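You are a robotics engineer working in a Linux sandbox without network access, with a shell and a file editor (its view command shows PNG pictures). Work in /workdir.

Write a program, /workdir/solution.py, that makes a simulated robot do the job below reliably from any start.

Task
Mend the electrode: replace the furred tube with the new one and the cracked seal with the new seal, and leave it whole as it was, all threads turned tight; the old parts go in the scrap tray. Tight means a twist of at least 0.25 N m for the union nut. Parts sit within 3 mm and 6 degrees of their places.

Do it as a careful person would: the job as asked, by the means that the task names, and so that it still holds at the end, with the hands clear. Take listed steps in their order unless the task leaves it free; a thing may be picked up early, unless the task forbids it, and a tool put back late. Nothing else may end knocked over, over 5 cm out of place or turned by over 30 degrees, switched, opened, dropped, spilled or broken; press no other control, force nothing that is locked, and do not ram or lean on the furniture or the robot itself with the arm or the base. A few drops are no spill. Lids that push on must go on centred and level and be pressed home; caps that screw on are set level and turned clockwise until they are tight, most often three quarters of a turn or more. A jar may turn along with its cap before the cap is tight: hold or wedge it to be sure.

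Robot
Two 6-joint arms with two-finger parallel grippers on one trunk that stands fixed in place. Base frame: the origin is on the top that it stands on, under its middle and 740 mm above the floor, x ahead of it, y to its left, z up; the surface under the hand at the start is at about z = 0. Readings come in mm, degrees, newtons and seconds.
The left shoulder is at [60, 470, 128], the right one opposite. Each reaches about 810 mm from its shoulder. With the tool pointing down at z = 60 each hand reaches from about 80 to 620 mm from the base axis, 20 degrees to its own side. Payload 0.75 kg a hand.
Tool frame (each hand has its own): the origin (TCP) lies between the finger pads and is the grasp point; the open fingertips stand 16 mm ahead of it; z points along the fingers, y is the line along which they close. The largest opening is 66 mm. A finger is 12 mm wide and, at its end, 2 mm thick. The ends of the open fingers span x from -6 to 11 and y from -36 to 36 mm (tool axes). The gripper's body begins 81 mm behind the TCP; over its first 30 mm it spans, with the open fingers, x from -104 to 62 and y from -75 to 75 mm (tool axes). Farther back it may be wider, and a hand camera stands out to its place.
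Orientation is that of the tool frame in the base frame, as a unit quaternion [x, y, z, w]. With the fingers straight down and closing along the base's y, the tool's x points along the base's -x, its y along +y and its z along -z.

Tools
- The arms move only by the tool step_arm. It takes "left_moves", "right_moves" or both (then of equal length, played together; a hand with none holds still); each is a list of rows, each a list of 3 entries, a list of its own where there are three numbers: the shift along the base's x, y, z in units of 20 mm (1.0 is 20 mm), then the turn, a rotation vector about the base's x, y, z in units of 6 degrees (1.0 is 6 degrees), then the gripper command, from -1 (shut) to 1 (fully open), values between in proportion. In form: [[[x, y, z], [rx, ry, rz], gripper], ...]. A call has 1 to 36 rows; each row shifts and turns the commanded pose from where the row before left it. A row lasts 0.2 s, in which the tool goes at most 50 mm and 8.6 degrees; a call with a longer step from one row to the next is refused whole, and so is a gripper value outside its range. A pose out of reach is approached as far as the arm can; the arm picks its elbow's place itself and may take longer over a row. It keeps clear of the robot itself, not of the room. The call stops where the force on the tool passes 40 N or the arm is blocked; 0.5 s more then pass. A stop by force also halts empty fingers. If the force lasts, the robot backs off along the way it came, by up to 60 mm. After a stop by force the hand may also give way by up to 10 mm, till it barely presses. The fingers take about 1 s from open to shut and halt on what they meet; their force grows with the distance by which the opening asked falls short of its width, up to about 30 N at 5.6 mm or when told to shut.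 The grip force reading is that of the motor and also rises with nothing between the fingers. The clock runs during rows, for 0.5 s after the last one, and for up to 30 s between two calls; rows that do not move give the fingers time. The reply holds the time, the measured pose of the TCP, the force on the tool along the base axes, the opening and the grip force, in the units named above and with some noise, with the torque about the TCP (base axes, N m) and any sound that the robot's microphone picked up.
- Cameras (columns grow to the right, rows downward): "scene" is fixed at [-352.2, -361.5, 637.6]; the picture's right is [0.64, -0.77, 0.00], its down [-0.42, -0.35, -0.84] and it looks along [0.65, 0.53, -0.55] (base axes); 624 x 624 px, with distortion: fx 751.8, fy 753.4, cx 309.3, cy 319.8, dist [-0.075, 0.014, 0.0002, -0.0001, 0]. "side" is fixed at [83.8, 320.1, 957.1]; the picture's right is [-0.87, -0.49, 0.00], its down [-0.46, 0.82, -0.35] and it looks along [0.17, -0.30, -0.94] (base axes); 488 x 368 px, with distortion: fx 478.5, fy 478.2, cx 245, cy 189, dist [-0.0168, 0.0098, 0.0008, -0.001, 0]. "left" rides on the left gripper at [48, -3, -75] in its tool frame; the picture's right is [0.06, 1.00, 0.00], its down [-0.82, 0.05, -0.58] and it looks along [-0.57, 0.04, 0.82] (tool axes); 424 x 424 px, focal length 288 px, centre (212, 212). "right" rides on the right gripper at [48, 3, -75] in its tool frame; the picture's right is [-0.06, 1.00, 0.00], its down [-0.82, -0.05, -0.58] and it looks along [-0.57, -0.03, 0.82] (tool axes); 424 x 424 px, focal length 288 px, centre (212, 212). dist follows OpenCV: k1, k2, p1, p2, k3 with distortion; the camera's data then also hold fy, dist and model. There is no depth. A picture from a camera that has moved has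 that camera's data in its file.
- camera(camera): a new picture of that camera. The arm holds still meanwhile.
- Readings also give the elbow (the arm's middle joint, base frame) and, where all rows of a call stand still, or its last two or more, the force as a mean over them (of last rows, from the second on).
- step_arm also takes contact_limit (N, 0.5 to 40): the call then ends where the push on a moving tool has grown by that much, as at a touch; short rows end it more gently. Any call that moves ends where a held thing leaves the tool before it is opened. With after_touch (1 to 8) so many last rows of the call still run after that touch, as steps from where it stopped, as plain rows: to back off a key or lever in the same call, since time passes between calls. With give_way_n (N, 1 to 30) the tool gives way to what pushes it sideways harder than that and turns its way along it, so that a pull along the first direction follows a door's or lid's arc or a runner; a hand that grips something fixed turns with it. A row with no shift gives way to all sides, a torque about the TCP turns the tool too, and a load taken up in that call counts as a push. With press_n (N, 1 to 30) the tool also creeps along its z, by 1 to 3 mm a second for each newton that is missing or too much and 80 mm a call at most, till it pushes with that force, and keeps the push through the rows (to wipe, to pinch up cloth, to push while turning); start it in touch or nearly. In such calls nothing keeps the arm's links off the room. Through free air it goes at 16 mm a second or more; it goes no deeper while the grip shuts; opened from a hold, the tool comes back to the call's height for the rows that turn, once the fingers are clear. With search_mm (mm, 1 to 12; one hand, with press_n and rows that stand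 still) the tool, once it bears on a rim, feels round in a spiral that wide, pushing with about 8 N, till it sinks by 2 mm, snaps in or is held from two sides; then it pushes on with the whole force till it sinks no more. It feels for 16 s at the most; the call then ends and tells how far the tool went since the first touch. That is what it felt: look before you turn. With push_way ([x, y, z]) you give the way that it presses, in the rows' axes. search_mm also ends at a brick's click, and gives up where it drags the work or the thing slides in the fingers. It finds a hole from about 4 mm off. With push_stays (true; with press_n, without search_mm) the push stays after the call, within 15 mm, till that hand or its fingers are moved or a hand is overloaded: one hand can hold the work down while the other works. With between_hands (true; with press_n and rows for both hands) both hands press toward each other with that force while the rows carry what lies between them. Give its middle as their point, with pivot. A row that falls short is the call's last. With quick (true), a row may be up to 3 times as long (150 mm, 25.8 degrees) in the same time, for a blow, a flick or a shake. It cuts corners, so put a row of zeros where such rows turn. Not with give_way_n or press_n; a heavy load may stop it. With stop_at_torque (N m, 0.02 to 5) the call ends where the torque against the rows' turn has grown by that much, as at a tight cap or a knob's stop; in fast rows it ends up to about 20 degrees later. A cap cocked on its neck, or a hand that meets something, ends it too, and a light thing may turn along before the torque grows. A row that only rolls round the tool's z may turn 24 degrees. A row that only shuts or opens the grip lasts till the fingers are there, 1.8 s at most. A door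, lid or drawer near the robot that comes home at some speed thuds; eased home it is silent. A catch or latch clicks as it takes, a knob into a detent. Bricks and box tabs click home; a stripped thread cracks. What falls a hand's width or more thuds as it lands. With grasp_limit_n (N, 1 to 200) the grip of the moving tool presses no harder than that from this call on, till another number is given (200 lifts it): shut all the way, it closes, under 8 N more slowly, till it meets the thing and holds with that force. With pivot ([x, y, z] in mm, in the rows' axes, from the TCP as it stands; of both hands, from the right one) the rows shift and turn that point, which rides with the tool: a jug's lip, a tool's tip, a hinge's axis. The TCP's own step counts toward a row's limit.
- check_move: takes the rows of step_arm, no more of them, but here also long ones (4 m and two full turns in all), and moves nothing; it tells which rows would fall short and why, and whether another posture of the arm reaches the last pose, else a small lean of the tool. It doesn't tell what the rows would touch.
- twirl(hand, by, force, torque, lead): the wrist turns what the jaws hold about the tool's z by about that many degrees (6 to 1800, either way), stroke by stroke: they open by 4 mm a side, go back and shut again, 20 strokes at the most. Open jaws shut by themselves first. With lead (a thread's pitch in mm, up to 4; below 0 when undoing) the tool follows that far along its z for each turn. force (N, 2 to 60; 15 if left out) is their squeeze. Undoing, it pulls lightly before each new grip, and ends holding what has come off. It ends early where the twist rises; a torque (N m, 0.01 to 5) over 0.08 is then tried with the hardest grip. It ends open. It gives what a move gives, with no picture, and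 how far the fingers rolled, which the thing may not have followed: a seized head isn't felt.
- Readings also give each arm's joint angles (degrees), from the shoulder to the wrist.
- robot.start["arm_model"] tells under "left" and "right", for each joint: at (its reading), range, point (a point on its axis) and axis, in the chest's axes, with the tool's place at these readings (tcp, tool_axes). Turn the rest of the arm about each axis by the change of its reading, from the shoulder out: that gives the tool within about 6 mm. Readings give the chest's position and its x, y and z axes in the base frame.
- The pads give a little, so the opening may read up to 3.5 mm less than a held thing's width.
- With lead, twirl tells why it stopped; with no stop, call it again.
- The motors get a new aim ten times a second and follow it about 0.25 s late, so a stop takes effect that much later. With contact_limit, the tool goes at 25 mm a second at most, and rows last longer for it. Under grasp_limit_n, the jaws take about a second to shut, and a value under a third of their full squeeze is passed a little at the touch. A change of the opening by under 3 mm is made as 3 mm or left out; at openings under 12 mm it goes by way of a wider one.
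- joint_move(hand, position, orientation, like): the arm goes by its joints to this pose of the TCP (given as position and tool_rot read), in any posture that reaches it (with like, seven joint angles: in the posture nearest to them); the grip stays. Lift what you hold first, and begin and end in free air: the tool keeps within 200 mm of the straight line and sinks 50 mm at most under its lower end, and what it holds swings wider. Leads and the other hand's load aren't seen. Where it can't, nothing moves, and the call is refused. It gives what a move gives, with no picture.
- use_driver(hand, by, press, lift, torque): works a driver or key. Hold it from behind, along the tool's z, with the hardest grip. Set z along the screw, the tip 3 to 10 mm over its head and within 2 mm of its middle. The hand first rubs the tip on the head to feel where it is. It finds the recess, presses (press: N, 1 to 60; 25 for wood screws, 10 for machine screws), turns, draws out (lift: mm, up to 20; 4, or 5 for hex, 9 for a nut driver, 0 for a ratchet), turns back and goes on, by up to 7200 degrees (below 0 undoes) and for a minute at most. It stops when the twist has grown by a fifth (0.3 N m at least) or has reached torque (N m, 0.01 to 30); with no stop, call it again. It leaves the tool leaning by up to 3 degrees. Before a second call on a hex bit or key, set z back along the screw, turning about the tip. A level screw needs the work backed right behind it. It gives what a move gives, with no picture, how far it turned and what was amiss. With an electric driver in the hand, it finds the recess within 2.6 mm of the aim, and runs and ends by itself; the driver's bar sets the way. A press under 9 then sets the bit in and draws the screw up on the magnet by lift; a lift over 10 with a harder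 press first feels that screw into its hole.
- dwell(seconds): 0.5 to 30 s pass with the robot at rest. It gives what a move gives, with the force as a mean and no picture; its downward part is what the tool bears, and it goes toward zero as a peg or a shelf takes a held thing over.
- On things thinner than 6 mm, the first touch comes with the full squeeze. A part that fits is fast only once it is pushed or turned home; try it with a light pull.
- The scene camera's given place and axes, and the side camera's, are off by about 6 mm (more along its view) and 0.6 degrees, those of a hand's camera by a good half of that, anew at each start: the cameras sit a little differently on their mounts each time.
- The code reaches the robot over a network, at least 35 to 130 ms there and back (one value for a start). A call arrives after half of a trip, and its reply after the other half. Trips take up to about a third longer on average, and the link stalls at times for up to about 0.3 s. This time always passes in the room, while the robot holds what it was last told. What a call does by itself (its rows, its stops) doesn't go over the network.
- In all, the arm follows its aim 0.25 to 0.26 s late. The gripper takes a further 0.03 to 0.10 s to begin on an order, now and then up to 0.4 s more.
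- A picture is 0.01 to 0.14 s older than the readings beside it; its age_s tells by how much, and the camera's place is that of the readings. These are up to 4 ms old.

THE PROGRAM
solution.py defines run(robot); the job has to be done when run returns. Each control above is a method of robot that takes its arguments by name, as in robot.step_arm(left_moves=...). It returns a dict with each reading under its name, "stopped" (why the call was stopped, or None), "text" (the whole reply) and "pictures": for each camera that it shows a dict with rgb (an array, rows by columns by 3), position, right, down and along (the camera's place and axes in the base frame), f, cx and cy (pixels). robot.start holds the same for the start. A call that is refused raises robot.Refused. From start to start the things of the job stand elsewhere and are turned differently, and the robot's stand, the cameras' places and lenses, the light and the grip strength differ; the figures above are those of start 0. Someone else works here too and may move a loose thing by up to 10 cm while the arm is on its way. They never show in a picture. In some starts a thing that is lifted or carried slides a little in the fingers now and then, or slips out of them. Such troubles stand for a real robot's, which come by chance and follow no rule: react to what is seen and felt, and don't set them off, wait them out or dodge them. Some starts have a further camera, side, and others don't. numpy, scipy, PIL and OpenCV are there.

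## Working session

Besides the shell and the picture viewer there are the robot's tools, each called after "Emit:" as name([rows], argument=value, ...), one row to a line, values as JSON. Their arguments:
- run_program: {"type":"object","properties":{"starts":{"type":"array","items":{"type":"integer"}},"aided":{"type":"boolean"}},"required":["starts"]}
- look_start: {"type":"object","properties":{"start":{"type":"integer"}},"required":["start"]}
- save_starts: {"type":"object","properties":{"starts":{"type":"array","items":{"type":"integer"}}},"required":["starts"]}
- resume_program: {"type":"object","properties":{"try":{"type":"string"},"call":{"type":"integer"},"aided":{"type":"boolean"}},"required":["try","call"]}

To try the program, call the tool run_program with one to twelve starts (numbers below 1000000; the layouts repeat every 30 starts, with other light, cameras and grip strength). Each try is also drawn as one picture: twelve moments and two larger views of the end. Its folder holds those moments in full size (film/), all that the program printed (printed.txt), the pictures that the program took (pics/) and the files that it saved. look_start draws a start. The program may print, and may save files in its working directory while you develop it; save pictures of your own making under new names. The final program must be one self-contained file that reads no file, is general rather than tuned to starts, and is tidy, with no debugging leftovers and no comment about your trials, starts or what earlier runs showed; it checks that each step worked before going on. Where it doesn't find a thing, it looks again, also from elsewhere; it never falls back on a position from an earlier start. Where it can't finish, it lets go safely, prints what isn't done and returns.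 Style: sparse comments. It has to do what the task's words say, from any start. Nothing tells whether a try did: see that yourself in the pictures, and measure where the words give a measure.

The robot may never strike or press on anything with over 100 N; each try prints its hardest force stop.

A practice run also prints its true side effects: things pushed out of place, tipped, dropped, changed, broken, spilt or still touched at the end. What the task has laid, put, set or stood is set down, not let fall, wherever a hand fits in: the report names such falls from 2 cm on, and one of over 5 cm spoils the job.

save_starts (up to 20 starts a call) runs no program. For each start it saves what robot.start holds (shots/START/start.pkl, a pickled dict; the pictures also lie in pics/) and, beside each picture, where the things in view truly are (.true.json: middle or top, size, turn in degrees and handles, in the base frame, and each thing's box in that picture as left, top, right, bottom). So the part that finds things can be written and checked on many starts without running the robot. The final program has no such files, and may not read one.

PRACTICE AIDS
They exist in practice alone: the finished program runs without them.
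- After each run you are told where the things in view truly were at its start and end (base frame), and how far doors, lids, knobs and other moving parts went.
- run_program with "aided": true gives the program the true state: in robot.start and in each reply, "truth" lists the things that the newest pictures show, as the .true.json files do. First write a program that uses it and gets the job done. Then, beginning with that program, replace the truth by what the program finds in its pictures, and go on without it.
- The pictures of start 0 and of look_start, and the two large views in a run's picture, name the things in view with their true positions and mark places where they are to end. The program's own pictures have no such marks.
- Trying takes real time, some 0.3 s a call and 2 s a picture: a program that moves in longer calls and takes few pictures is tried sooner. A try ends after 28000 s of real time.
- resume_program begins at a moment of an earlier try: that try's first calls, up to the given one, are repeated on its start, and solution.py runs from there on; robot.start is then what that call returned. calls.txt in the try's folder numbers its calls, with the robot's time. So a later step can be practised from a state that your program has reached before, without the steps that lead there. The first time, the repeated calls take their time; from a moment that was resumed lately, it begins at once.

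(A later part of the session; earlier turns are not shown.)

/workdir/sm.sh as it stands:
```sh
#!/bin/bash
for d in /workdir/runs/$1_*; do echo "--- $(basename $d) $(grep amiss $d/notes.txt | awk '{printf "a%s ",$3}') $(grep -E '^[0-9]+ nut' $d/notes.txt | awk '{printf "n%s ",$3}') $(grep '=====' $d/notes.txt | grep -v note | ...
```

Emit:
run_program(starts=[110,122,123,124,125,126,127,128,129,130,131,132], aided=true)

```text
start 110: the program ran to its end; ended at 449 s after 337 calls; force stops 0; side effects: none; picture: runs/030_start110/film.png
truly, at the start (base frame, mm): new tube middle [140.0, -12.0, 49.0], turned -90.0 degrees; new seal middle [140.0, -62.0, 17.0], turned -90.0 degrees; electrode shank middle [160.0, 150.0, 113.0], turned -90.0 degrees; spatter guard middle [160.0, 150.0, 122.0], turned -90.0 degrees; union nut middle [160.0, 150.0, 91.0], turned -90.0 degrees; electrode tip middle [160.0, 150.0, 162.0], turned -90.0 degrees; scrap tray top [270.0, -50.0, 4.0], turned -90.0 degrees; electrode holder middle [160.0, 150.0, 43.0], turned -90.0 degrees; leaflet middle [502.0, 93.0, 133.0], turned -101.0 degrees
truly, at the end (base frame, mm): new tube middle [160.0, 150.0, 83.0], turned -90.0 degrees; new seal middle [160.0, 149.0, 85.0], turned -67.0 degrees; electrode shank middle [160.0, 150.0, 113.0], turned -84.0 degrees; spatter guard middle [160.0, 150.0, 121.0], turned -137.0 degrees; union nut middle [160.0, 150.0, 90.0], turned -137.0 degrees; electrode tip middle [160.0, 150.0, 162.0], turned -84.0 degrees; furred tube middle [267.0, -58.0, 8.0], turned -178.0 degrees; cracked seal middle [281.0, -63.0, 12.0], turned -79.0 degrees; scrap tray top [274.0, -57.0, 4.0], turned -90.0 degrees; electrode holder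 middle [160.0, 150.0, 43.0], turned -91.0 degrees; leaflet middle [502.0, 93.0, 133.0], turned -101.0 degrees; scrap tray middle [274.0, -57.0, 13.0], turned -90.0 degrees
The electrode is mended.

start 122: the program ran to its end; ended at 426 s after 322 calls; force stops 0; side effects: none; picture: runs/030_start122/film.png
truly, at the start (base frame, mm): new tube middle [290.0, -12.0, 49.0], turned -90.0 degrees; new seal middle [290.0, -60.0, 17.0], turned -90.0 degrees; electrode shank middle [310.0, 150.0, 113.0], turned -90.0 degrees; spatter guard middle [310.0, 150.0, 122.0], turned -90.0 degrees; union nut middle [310.0, 150.0, 91.0], turned -90.0 degrees; electrode tip middle [310.0, 150.0, 162.0], turned -90.0 degrees; scrap tray top [420.0, -50.0, 4.0], turned -90.0 degrees; leaflet middle [562.0, 279.0, 133.0], turned -96.0 degrees; electrode holder middle [310.0, 150.0, 43.0], turned -90.0 degrees; scrap tray middle [420.0, -50.0, 13.0], turned -90.0 degrees
truly, at the end (base frame, mm): new tube middle [310.0, 150.0, 83.0], turned -75.0 degrees; new seal middle [311.0, 150.0, 85.0], turned -91.0 degrees; electrode shank middle [310.0, 150.0, 113.0], turned -89.0 degrees; spatter guard middle [310.0, 149.0, 121.0], turned -132.0 degrees; union nut middle [310.0, 150.0, 90.0], turned -130.0 degrees; electrode tip middle [310.0, 150.0, 162.0], turned -89.0 degrees; furred tube middle [442.0, -49.0, 9.0], turned -161.0 degrees; cracked seal middle [410.0, -58.0, 7.0], turned -93.0 degrees; scrap tray top [423.0, -54.0, 4.0], turned -90.0 degrees; electrode holder middle [310.0, 150.0, 43.0], turned -90.0 degrees; leaflet middle [562.0, 279.0, 133.0], turned -96.0 degrees
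The electrode is mended.

start 123: the program ran to its end; ended at 435 s after 329 calls; force stops 0; side effects: none; picture: runs/030_start123/film.png
truly, at the start (base frame, mm): new tube middle [140.0, -112.0, 49.0], turned -90.0 degrees; new seal middle [140.0, -162.0, 17.0], turned -90.0 degrees; electrode shank middle [160.0, 50.0, 113.0], turned -90.0 degrees; spatter guard middle [160.0, 50.0, 122.0], turned -90.0 degrees; union nut middle [160.0, 50.0, 91.0], turned -90.0 degrees; electrode tip middle [160.0, 50.0, 162.0], turned -90.0 degrees; scrap tray top [270.0, -150.0, 4.0], turned -90.0 degrees; electrode holder middle [160.0, 50.0, 43.0], turned -90.0 degrees; scrap tray middle [270.0, -150.0, 13.0], turned -90.0 degrees; leaflet middle [491.0, 120.0, 133.0], turned -101.0 degrees
truly, at the end (base frame, mm): new tube middle [160.0, 50.0, 83.0], turned -88.0 degrees; new seal middle [160.0, 50.0, 85.0], turned -102.0 degrees; electrode shank middle [160.0, 50.0, 113.0], turned -90.0 degrees; spatter guard middle [160.0, 50.0, 121.0], turned -141.0 degrees; union nut middle [160.0, 50.0, 90.0], turned -141.0 degrees; electrode tip middle [160.0, 50.0, 162.0], turned -90.0 degrees; furred tube middle [254.0, -147.0, 9.0], turned -21.0 degrees; cracked seal middle [292.0, -151.0, 7.0], turned -113.0 degrees; scrap tray top [273.0, -144.0, 4.0], turned -90.0 degrees; scrap tray middle [273.0, -144.0, 13.0], turned -90.0 degrees; leaflet middle [491.0, 120.0, 133.0], turned -101.0 degrees; electrode holder middle [160.0, 50.0, 43.0], turned -91.0 degrees
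The electrode is mended.

start 124: the program ran to its end; ended at 426 s after 312 calls; force stops 0; side effects: none; picture: runs/030_start124/film.png
truly, at the start (base frame, mm): new tube middle [190.0, -112.0, 49.0], turned -90.0 degrees; new seal middle [190.0, -162.0, 17.0], turned -90.0 degrees; electrode shank middle [210.0, 50.0, 113.0], turned -90.0 degrees; spatter guard middle [210.0, 50.0, 122.0], turned -90.0 degrees; union nut middle [210.0, 50.0, 91.0], turned -90.0 degrees; electrode tip middle [210.0, 50.0, 162.0], turned -90.0 degrees; scrap tray top [320.0, -150.0, 4.0], turned -90.0 degrees; electrode holder middle [210.0, 50.0, 43.0], turned -90.0 degrees; scrap tray middle [320.0, -150.0, 13.0], turned -90.0 degrees; leaflet middle [524.0, 75.0, 133.0], turned -98.0 degrees
truly, at the end (base frame, mm): new tube middle [210.0, 50.0, 83.0], turned -91.0 degrees; new seal middle [210.0, 50.0, 85.0], turned -84.0 degrees; electrode shank middle [210.0, 50.0, 113.0], turned -88.0 degrees; spatter guard middle [210.0, 50.0, 121.0], turned 167.0 degrees; union nut middle [210.0, 50.0, 90.0], turned 169.0 degrees; electrode tip middle [210.0, 50.0, 162.0], turned -88.0 degrees; furred tube middle [300.0, -147.0, 8.0], turned -19.0 degrees; cracked seal middle [333.0, -152.0, 7.0], turned -118.0 degrees; scrap tray top [325.0, -146.0, 4.0], turned -90.0 degrees; scrap tray middle [325.0, -146.0, 13.0], turned -90.0 degrees; electrode holder middle [210.0, 50.0, 43.0], turned -91.0 degrees; leaflet middle [524.0, 75.0, 133.0], turned -98.0 degrees
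The electrode is mended.

start 125: the program ran to its end; ended at 431 s after 345 calls; force stops 0; side effects: none; picture: runs/030_start125/film.png
truly, at the start (base frame, mm): new tube middle [240.0, -12.0, 49.0], turned -90.0 degrees; new seal middle [240.0, -62.0, 17.0], turned -90.0 degrees; electrode shank middle [260.0, 150.0, 113.0], turned -90.0 degrees; spatter guard middle [260.0, 150.0, 122.0], turned -90.0 degrees; union nut middle [260.0, 150.0, 91.0], turned -90.0 degrees; electrode tip middle [260.0, 150.0, 162.0], turned -90.0 degrees; scrap tray top [351.0, 21.0, 4.0], turned -87.0 degrees; electrode holder middle [260.0, 150.0, 43.0], turned -90.0 degrees; leaflet middle [560.0, 118.0, 133.0], turned -92.0 degrees
truly, at the end (base frame, mm): new tube middle [261.0, 149.0, 83.0], turned -75.0 degrees; new seal middle [260.0, 150.0, 85.0], turned -75.0 degrees; electrode shank middle [260.0, 150.0, 113.0], turned -91.0 degrees; spatter guard middle [260.0, 150.0, 121.0], turned -168.0 degrees; union nut middle [260.0, 150.0, 90.0], turned -168.0 degrees; electrode tip middle [260.0, 150.0, 162.0], turned -91.0 degrees; furred tube middle [374.0, 18.0, 9.0], turned 172.0 degrees; cracked seal middle [336.0, 17.0, 7.0], turned -91.0 degrees; scrap tray top [353.0, 18.0, 4.0], turned -87.0 degrees; electrode holder middle [260.0, 150.0, 43.0], turned -90.0 degrees; leaflet middle [560.0, 118.0, 133.0], turned -92.0 degrees
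The electrode is mended.

start 126: the program ran to its end; ended at 424 s after 310 calls; force stops 0; side effects: none; picture: runs/030_start126/film.png
truly, at the start (base frame, mm): new tube middle [90.0, -62.0, 49.0], turned -90.0 degrees; new seal middle [90.0, -112.0, 17.0], turned -90.0 degrees; electrode shank middle [110.0, 100.0, 113.0], turned -90.0 degrees; spatter guard middle [110.0, 100.0, 122.0], turned -90.0 degrees; union nut middle [110.0, 100.0, 91.0], turned -90.0 degrees; electrode tip middle [110.0, 100.0, 162.0], turned -90.0 degrees; scrap tray top [220.0, -100.0, 4.0], turned -90.0 degrees; leaflet middle [462.0, 26.0, 133.0], turned -87.0 degrees; electrode holder middle [110.0, 100.0, 43.0], turned -90.0 degrees; scrap tray middle [220.0, -100.0, 13.0], turned -90.0 degrees
truly, at the end (base frame, mm): new tube middle [110.0, 100.0, 83.0], turned -87.0 degrees; new seal middle [110.0, 100.0, 85.0], turned -87.0 degrees; electrode shank middle [110.0, 100.0, 113.0], turned -93.0 degrees; spatter guard middle [110.0, 100.0, 121.0], turned -131.0 degrees; union nut middle [110.0, 100.0, 90.0], turned -131.0 degrees; electrode tip middle [110.0, 100.0, 162.0], turned -93.0 degrees; furred tube middle [234.0, -101.0, 9.0], turned -163.0 degrees; cracked seal middle [202.0, -112.0, 7.0], turned -84.0 degrees; scrap tray top [220.0, -109.0, 4.0], turned -90.0 degrees; electrode holder middle [110.0, 100.0, 43.0], turned -91.0 degrees; scrap tray middle [220.0, -109.0, 13.0], turned -90.0 degrees; leaflet middle [462.0, 26.0, 133.0], turned -87.0 degrees
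The electrode is mended.

start 127: the program ran to its end; ended at 422 s after 324 calls; force stops 0; side effects: none; picture: runs/030_start127/film.png
truly, at the start (base frame, mm): new tube middle [240.0, -112.0, 49.0], turned -90.0 degrees; new seal middle [240.0, -162.0, 17.0], turned -90.0 degrees; electrode shank middle [260.0, 50.0, 113.0], turned -90.0 degrees; spatter guard middle [260.0, 50.0, 122.0], turned -90.0 degrees; union nut middle [260.0, 50.0, 91.0], turned -90.0 degrees; electrode tip middle [260.0, 50.0, 162.0], turned -90.0 degrees; scrap tray top [370.0, -150.0, 4.0], turned -90.0 degrees; electrode holder middle [260.0, 50.0, 43.0], turned -90.0 degrees; scrap tray middle [370.0, -150.0, 13.0], turned -90.0 degrees; leaflet middle [600.0, 12.0, 133.0], turned -82.0 degrees
truly, at the end (base frame, mm): new tube middle [260.0, 50.0, 83.0], turned -90.0 degrees; new seal middle [260.0, 50.0, 85.0], turned -55.0 degrees; electrode shank middle [260.0, 50.0, 113.0], turned -92.0 degrees; spatter guard middle [260.0, 50.0, 121.0], turned -131.0 degrees; union nut middle [260.0, 50.0, 90.0], turned -131.0 degrees; electrode tip middle [260.0, 50.0, 162.0], turned -92.0 degrees; furred tube middle [385.0, -144.0, 9.0], turned 158.0 degrees; cracked seal middle [351.0, -121.0, 7.0], turned -108.0 degrees; scrap tray top [371.0, -143.0, 4.0], turned -90.0 degrees; scrap tray middle [371.0, -143.0, 13.0], turned -90.0 degrees; electrode holder middle [260.0, 50.0, 43.0], turned -90.0 degrees
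The electrode is mended.

start 128: the program ran to its end; ended at 438 s after 350 calls; force stops 0; side effects: none; picture: runs/030_start128/film.png
truly, at the start (base frame, mm): new tube middle [240.0, -62.0, 49.0], turned -90.0 degrees; new seal middle [240.0, -112.0, 17.0], turned -90.0 degrees; electrode shank middle [260.0, 100.0, 113.0], turned -90.0 degrees; spatter guard middle [260.0, 100.0, 122.0], turned -90.0 degrees; union nut middle [260.0, 100.0, 91.0], turned -90.0 degrees; electrode tip middle [260.0, 100.0, 162.0], turned -90.0 degrees; scrap tray top [337.0, -70.0, 4.0], turned -83.0 degrees; electrode holder middle [260.0, 100.0, 43.0], turned -90.0 degrees; leaflet middle [525.0, 255.0, 133.0], turned -77.0 degrees; scrap tray middle [337.0, -70.0, 13.0], turned -83.0 degrees
truly, at the end (base frame, mm): new tube middle [260.0, 100.0, 83.0], turned -79.0 degrees; new seal middle [260.0, 100.0, 85.0], turned -64.0 degrees; electrode shank middle [260.0, 101.0, 113.0], turned -91.0 degrees; spatter guard middle [260.0, 101.0, 121.0], turned -135.0 degrees; union nut middle [260.0, 100.0, 90.0], turned -133.0 degrees; electrode tip middle [260.0, 101.0, 162.0], turned -91.0 degrees; furred tube middle [347.0, -73.0, 9.0], turned -158.0 degrees; cracked seal middle [320.0, -107.0, 7.0], turned -98.0 degrees; scrap tray top [336.0, -75.0, 4.0], turned -84.0 degrees; leaflet middle [525.0, 255.0, 133.0], turned -77.0 degrees; electrode holder middle [260.0, 100.0, 43.0], turned -90.0 degrees; scrap tray middle [336.0, -75.0, 13.0], turned -84.0 degrees
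The electrode is mended.

start 129: the program ran to its end; ended at 436 s after 341 calls; force stops 0; side effects: none; picture: runs/030_start129/film.png
truly, at the start (base frame, mm): new tube middle [240.0, -62.0, 49.0], turned -90.0 degrees; new seal middle [240.0, -112.0, 17.0], turned -90.0 degrees; electrode shank middle [260.0, 100.0, 113.0], turned -90.0 degrees; spatter guard middle [260.0, 100.0, 122.0], turned -90.0 degrees; union nut middle [260.0, 100.0, 91.0], turned -90.0 degrees; electrode tip middle [260.0, 100.0, 162.0], turned -90.0 degrees; scrap tray top [340.0, -75.0, 4.0], turned -103.0 degrees; electrode holder middle [260.0, 100.0, 43.0], turned -90.0 degrees; scrap tray middle [340.0, -75.0, 13.0], turned -103.0 degrees; leaflet middle [597.0, 163.0, 133.0], turned -98.0 degrees
truly, at the end (base frame, mm): new tube middle [260.0, 100.0, 83.0], turned -79.0 degrees; new seal middle [260.0, 100.0, 85.0], turned -65.0 degrees; electrode shank middle [260.0, 100.0, 113.0], turned -92.0 degrees; spatter guard middle [261.0, 100.0, 121.0], turned -133.0 degrees; union nut middle [260.0, 100.0, 90.0], turned -133.0 degrees; electrode tip middle [260.0, 100.0, 162.0], turned -92.0 degrees; furred tube middle [356.0, -79.0, 9.0], turned 167.0 degrees; cracked seal middle [323.0, -74.0, 7.0], turned -96.0 degrees; scrap tray top [342.0, -81.0, 4.0], turned -103.0 degrees; electrode holder middle [260.0, 100.0, 43.0], turned -90.0 degrees; scrap tray middle [342.0, -81.0, 13.0], turned -103.0 degrees; leaflet middle [597.0, 163.0, 133.0], turned -98.0 degrees
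The electrode is mended.

start 130: the program ran to its end; ended at 435 s after 323 calls; force stops 0; side effects: none; picture: runs/030_start130/film.png
truly, at the start (base frame, mm): new tube middle [140.0, -12.0, 49.0], turned -90.0 degrees; new seal middle [140.0, -62.0, 17.0], turned -90.0 degrees; electrode shank middle [160.0, 150.0, 113.0], turned -90.0 degrees; spatter guard middle [160.0, 150.0, 122.0], turned -90.0 degrees; union nut middle [160.0, 150.0, 91.0], turned -90.0 degrees; electrode tip middle [160.0, 150.0, 162.0], turned -90.0 degrees; scrap tray top [270.0, -50.0, 4.0], turned -90.0 degrees; leaflet middle [375.0, 268.0, 133.0], turned -94.0 degrees; electrode holder middle [160.0, 150.0, 43.0], turned -90.0 degrees
truly, at the end (base frame, mm): new tube middle [160.0, 150.0, 83.0], turned -87.0 degrees; new seal middle [160.0, 150.0, 85.0], turned -83.0 degrees; electrode shank middle [160.0, 150.0, 113.0], turned -91.0 degrees; spatter guard middle [160.0, 150.0, 121.0], turned -152.0 degrees; union nut middle [160.0, 150.0, 90.0], turned -153.0 degrees; electrode tip middle [160.0, 150.0, 162.0], turned -91.0 degrees; furred tube middle [259.0, -49.0, 9.0], turned -158.0 degrees; cracked seal middle [289.0, -27.0, 7.0], turned -82.0 degrees; scrap tray top [271.0, -55.0, 4.0], turned -90.0 degrees; leaflet middle [375.0, 268.0, 133.0], turned -94.0 degrees; electrode holder middle [160.0, 150.0, 43.0], turned -91.0 degrees; scrap tray middle [271.0, -55.0, 13.0], turned -90.0 degrees
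The electrode is mended.

start 131: the program ran to its end; ended at 412 s after 320 calls; force stops 0; side effects: none; picture: runs/030_start131/film.png
truly, at the start (base frame, mm): new tube middle [140.0, -162.0, 49.0], turned -90.0 degrees; new seal middle [140.0, -212.0, 17.0], turned -90.0 degrees; electrode shank middle [160.0, 0.0, 113.0], turned -90.0 degrees; spatter guard middle [160.0, 0.0, 122.0], turned -90.0 degrees; union nut middle [160.0, 0.0, 91.0], turned -90.0 degrees; electrode tip middle [160.0, 0.0, 162.0], turned -90.0 degrees; scrap tray top [270.0, -200.0, 4.0], turned -90.0 degrees; scrap tray middle [270.0, -200.0, 13.0], turned -90.0 degrees; electrode holder middle [160.0, 0.0, 43.0], turned -90.0 degrees; leaflet middle [418.0, 144.0, 133.0], turned -102.0 degrees
truly, at the end (base frame, mm): new tube middle [160.0, 0.0, 83.0], turned -89.0 degrees; new seal middle [160.0, 0.0, 85.0], turned -92.0 degrees; electrode shank middle [161.0, 0.0, 113.0], turned -90.0 degrees; spatter guard middle [161.0, 0.0, 121.0], turned -140.0 degrees; union nut middle [160.0, 0.0, 90.0], turned -138.0 degrees; electrode tip middle [161.0, 0.0, 162.0], turned -90.0 degrees; furred tube middle [253.0, -196.0, 9.0], turned -22.0 degrees; cracked seal middle [287.0, -192.0, 7.0], turned -123.0 degrees; scrap tray top [272.0, -197.0, 4.0], turned -90.0 degrees; leaflet middle [418.0, 144.0, 133.0], turned -102.0 degrees; scrap tray middle [272.0, -197.0, 13.0], turned -90.0 degrees; electrode holder middle [160.0, 0.0, 43.0], turned -90.0 degrees
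The electrode is mended.

start 132: the program ran to its end; ended at 416 s after 310 calls; force stops 0; side effects: none; picture: runs/030_start132/film.png
truly, at the start (base frame, mm): new tube middle [190.0, -112.0, 49.0], turned -90.0 degrees; new seal middle [190.0, -162.0, 17.0], turned -90.0 degrees; electrode shank middle [210.0, 50.0, 113.0], turned -90.0 degrees; spatter guard middle [210.0, 50.0, 122.0], turned -90.0 degrees; union nut middle [210.0, 50.0, 91.0], turned -90.0 degrees; electrode tip middle [210.0, 50.0, 162.0], turned -90.0 degrees; scrap tray top [320.0, -150.0, 4.0], turned -90.0 degrees; electrode holder middle [210.0, 50.0, 43.0], turned -90.0 degrees; scrap tray middle [320.0, -150.0, 13.0], turned -90.0 degrees; leaflet middle [554.0, 122.0, 133.0], turned -100.0 degrees
truly, at the end (base frame, mm): new tube middle [210.0, 50.0, 83.0], turned -87.0 degrees; new seal middle [211.0, 50.0, 85.0], turned -81.0 degrees; electrode shank middle [210.0, 51.0, 113.0], turned -90.0 degrees; spatter guard middle [210.0, 51.0, 121.0], turned -131.0 degrees; union nut middle [210.0, 50.0, 90.0], turned -131.0 degrees; electrode tip middle [210.0, 51.0, 162.0], turned -90.0 degrees; furred tube middle [308.0, -160.0, 9.0], turned -26.0 degrees; cracked seal middle [340.0, -182.0, 7.0], turned -122.0 degrees; scrap tray top [325.0, -144.0, 4.0], turned -90.0 degrees; scrap tray middle [325.0, -144.0, 13.0], turned -90.0 degrees; electrode holder middle [210.0, 50.0, 43.0], turned -91.0 degrees; leaflet middle [554.0, 122.0, 133.0], turned -100.0 degrees
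The electrode is mended.
```

```bash
cd /workdir && ./sm.sh 030 'stays|litter|laid' 200
```

```text
--- 030_start110 a0.8  n6.9 n7.02 n7.0 n-0.21  stand_back
114 stays 146 3620
117 laid 7.7 [253.63, -53.61, 30.01] [252.09, -51.36, 27.78] tray[271, -57, 13] t0 tube[265, -58, 11] t87
124 litter 805 0 0.949999988079071 0.01 tray[274, -56, 13] t0 tube[267, -56, 8] t90 seal[160, 150, 85] t0
143 stays 605 7006
145 laid 34.1 [18.0, 0.0, 4.0] 40.47 [255.58, -79.02, 11.38] tray[274, -57, 12] t0 tube[267, -58, 8] t90 seal[283, -63, 15] t4
152 litter 1350 805 0.9399999976158142 0.02 tray[274, -57, 13] t0 tube[267, -58, 8] t90 seal[281, -63, 12] t17
272 SEARCH [1.24, -4.17, 67.22] ['the left tool went since the first touch: [0.6, -4.0, -1.8]'] shank[160, 149, 113] t1
--- 030_start122 a0.7  n6.93 n6.77 n6.99 n-0.22  stand_back
103 stays 0 37
106 laid 7.9 [432.9, -32.12, 26.7] [431.15, -31.83, 27.01] tray[423, -53, 13] t0 tube[441, -49, 15] t81
113 litter 806 0 1.0299999713897705 0.05 tray[422, -52, 13] t0 tube[441, -48, 9] t90 seal[310, 150, 85] t0
129 stays 424 6030
131 laid 33.8 [-18.0, -6.0, 4.0] 48.77 [408.54, -60.48, 3.59] tray[423, -53, 13] t0 tube[441, -49, 9] t90 seal[410, -58, 7] t0
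137 litter 1300 806 1.0 0.05 tray[423, -54, 13] t0 tube[442, -49, 9] t90 seal[410, -58, 7] t0
--- 030_start123 a0.4  n6.88 n6.95 n6.62 n-0.1  stand_back
113 stays 0 2622
116 laid 7.6 [255.1, -160.98, 29.26] [253.14, -162.88, 27.78] tray[272, -144, 13] t0 tube[255, -149, 16] t79
123 litter 750 0 1.149999976158142 0.06 tray[273, -144, 13] t0 tube[254, -147, 9] t90 seal[160, 50, 85] t0
140 stays 252 6575
142 laid 33.8 [18.0, -6.0, 4.0] 48.77 [297.35, -145.29, 5.1] tray[273, -144, 13] t0 tube[254, -147, 9] t90 seal[292, -151, 9] t0
148 litter 1149 750 1.1299999952316284 0.1 tray[273, -144, 13] t0 tube[254, -147, 9] t90 seal[292, -151, 7] t0
--- 030_start124 a0.85  n6.99 n6.84 n7.01 n-0.17  stand_back
109 stays 0 3697
112 laid 7.8 [298.6, -170.65, 28.33] [297.98, -171.62, 27.78] tray[323, -144, 13] t0 tube[301, -147, 15] t81
119 litter 663 0 1.100000023841858 0.03 tray[323, -145, 13] t0 tube[300, -146, 9] t90 seal[209, 50, 85] t0
135 stays 193 7999
137 laid 33.9 [12.0, -6.0, 4.0] 49.67 [334.08, -156.24, 3.32] tray[323, -145, 13] t0 tube[300, -146, 9] t90 seal[331, -150, 7] t0
143 litter 1068 663 1.090000033378601 0.04 tray[325, -146, 13] t0 tube[300, -147, 8] t90 seal[333, -152, 7] t0
--- 030_start125 a1.12  n6.69 n6.77 n6.82 n-0.15  stand_back
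110 stays 0 3039
113 laid 7.7 [372.24, 30.8, 29.07] [370.96, 33.13, 27.78] tray[353, 18, 13] t0 tube[373, 18, 18] t77
121 litter 893 0 0.8799999952316284 0.07 tray[353, 18, 13] t0 tube[374, 19, 9] t90 seal[260, 150, 85] t0
143 stays 362 5324
145 laid 34.1 [-18.0, -0.0, 4.0] 48.93 [336.25, 10.08, 2.93] tray[353, 18, 13] t0 tube[374, 19, 9] t90 seal[336, 17, 7] t0
152 litter 1412 893 0.8500000238418579 0.06 tray[353, 18, 13] t0 tube[374, 18, 9] t90 seal[336, 17, 7] t0
--- 030_start126 a1.0  n6.78 n6.97 n6.95 n-0.06  stand_back
106 stays 0 1497
109 laid 7.8 [237.87, -72.28, 29.32] [235.9, -69.55, 27.7] tray[221, -108, 13] t0 tube[235, -98, 16] t79
116 litter 724 0 1.059999942779541 0.03 tray[221, -108, 13] t0 tube[235, -100, 9] t90 seal[110, 100, 85] t0
133 stays 343 5122
135 laid 34.2 [-18.0, -6.0, 4.0] 48.56 [209.55, -102.31, 4.1] tray[221, -109, 12] t0 tube[235, -101, 9] t90 seal[203, -112, 7] t0
142 litter 1156 724 1.0299999713897705 0.05 tray[220, -109, 13] t0 tube[234, -101, 9] t90 seal[202, -112, 7] t0
--- 030_start127 a0.54  n7.14 n7.33 n7.15 n-0.02  stand_back
121 stays 0 769
124 laid 7.8 [381.65, -155.42, 29.54] [379.8, -156.76, 27.55] tray[373, -146, 13] t0 tube[387, -146, 14] t82
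131 litter 713 0 0.8600000143051147 0.04 tray[373, -146, 13] t0 tube[386, -146, 9] t90 seal[260, 50, 85] t0
148 stays 500 6807
150 laid 34.4 [18.0, -18.0, 4.0] 47.71 [355.56, -116.81, 4.3] tray[374, -146, 13] t0 tube[386, -146, 9] t90 seal[353, -123, 7] t1
156 litter 1134 713 0.8199999928474426 0.06 tray[371, -143, 13] t0 tube[385, -144, 9] t90 seal[351, -121, 7] t0
--- 030_start128 a0.8  n6.99 n6.97 n6.98 n-0.11  stand_back
108 stays 0 357
111 laid 8.1 [344.12, -51.15, 25.15] [342.88, -49.15, 27.37] tray[338, -73, 13] t0 tube[349, -71, 13] t83
118 litter 803 0 0.9800000190734863 0.08 tray[338, -73, 13] t0 tube[348, -71, 9] t90 seal[260, 100, 85] t0
138 stays 279 5000
140 laid 34.0 [-18.0, -30.0, 4.0] 46.13 [323.12, -105.19, 2.51] tray[339, -75, 12] t0 tube[348, -73, 9] t90 seal[323, -106, 7] t0
147 litter 1338 803 0.9599999785423279 0.05 tray[336, -75, 13] t0 tube[347, -73, 9] t90 seal[320, -107, 7] t0
--- 030_start129 a0.79  n6.7 n6.72 n7.06 n0.07  stand_back
110 stays 0 1950
113 laid 7.8 [365.62, -63.23, 27.48] [364.89, -61.7, 27.24] tray[342, -81, 13] t0 tube[357, -80, 15] t80
121 litter 811 0 0.9900000095367432 0.01 tray[342, -81, 13] t0 tube[356, -79, 9] t90 seal[260, 100, 85] t0
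140 stays 557 8300
142 laid 33.8 [18.0, -6.0, 4.0] 44.68 [328.81, -76.65, 9.51] tray[342, -81, 13] t0 tube[356, -79, 9] t90 seal[324, -73, 12] t1
149 litter 1270 811 0.9700000286102295 0.01 tray[342, -81, 13] t0 tube[356, -79, 9] t90 seal[323, -74, 7] t0
--- 030_start130 a0.55  n7.08 n6.99 n6.64 n-0.06  stand_back
109 stays 0 3475
112 laid 7.8 [249.44, -34.08, 29.36] [246.75, -32.97, 27.78] tray[271, -55, 13] t0 tube[259, -49, 14] t82
119 litter 753 0 1.090000033378601 0.05 tray[271, -55, 13] t0 tube[259, -49, 9] t90 seal[160, 150, 85] t0
134 stays 476 6076
136 laid 33.8 [18.0, 24.0, 4.0] 46.17 [287.76, -28.4, 3.71] tray[271, -55, 13] t0 tube[259, -49, 9] t90 seal[289, -28, 7] t0
143 litter 1211 753 1.059999942779541 0.07 tray[271, -55, 13] t0 tube[259, -49, 9] t90 seal[289, -27, 7] t0
--- 030_start131 a1.27  n7.07 n7.23 n7.14 n-0.03  stand_back
109 stays 0 4213
112 laid 7.9 [247.36, -214.91, 30.34] [245.81, -215.97, 27.78] tray[272, -197, 13] t0 tube[253, -196, 16] t80
119 litter 725 0 0.9900000095367432 0.06 tray[272, -197, 13] t0 tube[253, -196, 9] t90 seal[160, 0, 85] t0
135 stays 370 7197
137 laid 33.7 [18.0, 0.0, 4.0] 48.93 [288.98, -192.7, 6.49] tray[272, -197, 13] t0 tube[253, -196, 9] t90 seal[287, -192, 9] t1
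143 litter 1114 725 0.9599999785423279 0.08 tray[272, -197, 13] t0 tube[253, -196, 9] t90 seal[287, -192, 7] t0
--- 030_start132 a0.87  n6.83 n6.91 n6.74 n-0.07  stand_back
111 stays 0 3472
114 laid 7.9 [297.51, -176.71, 29.46] [296.62, -176.87, 27.78] tray[324, -144, 13] t0 tube[309, -161, 18] t77
121 litter 712 0 1.0299999713897705 0.02 tray[324, -144, 13] t0 tube[308, -161, 9] t90 seal[210, 51, 85] t0
141 stays 422 8114
143 laid 34.0 [18.0, -30.0, 4.0] 46.13 [341.15, -186.29, 5.9] tray[325, -144, 13] t0 tube[308, -160, 9] t90 seal[340, -182, 8] t2
149 litter 1086 712 1.0099999904632568 0.04 tray[325, -144, 13] t0 tube[308, -160, 9] t90 seal[340, -182, 7] t0
```

```bash
cd /workdir && cp -r src /tmp/src_030 && cat dev/ed.py && grep -n -E "SEAL_PLACE|places\[|\.at\([^)]*, *y|, z, y|y=0|upright\(" src/*.py | cut -c1-190
```

```text
class Ed:
    def __init__(s,p): s.p='/workdir/src/'+p; s.s=open(s.p).read()
    def __call__(s,a,b):
        assert s.s.count(a)==1,(s.s.count(a),a)
        s.s=s.s.replace(a,b); open(s.p,'w').write(s.s)
src/b_solid.py:99:def tube(outer, bore, z0, z1, colour, x=0, y=0, edges=True):
src/f_grasp.py:16:    def put(self, part, z, y=0, play=0):
src/f_grasp.py:20:    def at(self, z, y=0):
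src/g_job.py:6:SEAL_PLACE = -50
src/g_job.py:30:                       FRESH_SEAL: (self.stand, RAILS, SEAL_PLACE)}
src/g_job.py:53:                site, z, y = self.places[self.held.part]
src/g_job.py:54:                site.put(self.held.part, z, y, play=4)
src/g_job.py:107:        self.stand.put(FRESH_SEAL, RAILS, SEAL_PLACE, play=10)
src/g_job.py:222:        return max(hang, 16) + (OVER_ELECTRODE - 16 if self.places[ELECTRODE_HEAD][0] is self.holder and not self.held else CLEAR)
src/g_job.py:335:        self.places[part] = site, z, 0
src/g_job.py:338:    def upright(self, site, z, y=0):
src/g_job.py:339:        return standing(site.at(z, y), self.active.outward(site.at(z, y)))
src/g_job.py:382:        guesses = [self.upright(holder, HEAD_SEAT + rise) for rise in rises]
src/g_job.py:435:        guesses = [self.upright(self.rest, PLATE + more) for more in (0, 6, 19.5)]
src/g_job.py:439:        grasp, hand, (site, z, _) = self.head_grasp(), self.main, self.places[ELECTRODE_HEAD]
src/g_job.py:443:            where = self.upright(site, z + (rise if rise > NUT_TRAVEL + 2 else 0))
src/g_job.py:480:        self.leave(holder, HEAD_SEAT, play=0)
src/g_job.py:507:        return np.where(hidden, np.nan, view.tones(RED, places[None])[0])
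src/g_job.py:516:        self.places[self.held.part] = self.tray, TRAY_FLOOR, 0
src/g_job.py:532:        holder, z = self.holder, self.places[part][1]
src/g_job.py:536:        self.take(grasp, holder, self.upright(holder, z))
src/g_job.py:588:        if not self.held and self.places[part][0] is self.holder:
src/g_job.py:605:        W = self.spot(view, FRESH_TUBE, [self.upright(site, z), self.upright(site, z + 19)], (0.7, 0.7, 3, 2, 2, 0.01), site)
src/g_job.py:606:        return self.upright(site, z) if W[2, 3] < z + 10 else W
src/g_job.py:609:        site, z, _ = self.places[FRESH_TUBE]
src/g_job.py:662:        site, z, y = self.places[FRESH_SEAL]
src/g_job.py:663:        return self.plan(FRESH_SEAL, [self.holder.at(86), site.at(z, y)], 0, [self.active] if site is self.holder else None)
src/g_job.py:666:        (site, z, y), grasp = self.places[FRESH_SEAL], self.seal_grasp()
src/g_job.py:668:        view = self.approach(site, lambda: grasp.tool(site.at(z, y / 2)), 80 if y else 50)
src/g_job.py:669:        where, lift = self.spot_seal(view, site, self.upright(site, z, y)), 0
src/g_job.py:681:        W = self.spot_seal(self.sight(holder), holder, self.upright(holder, SEAL_SEAT))
```

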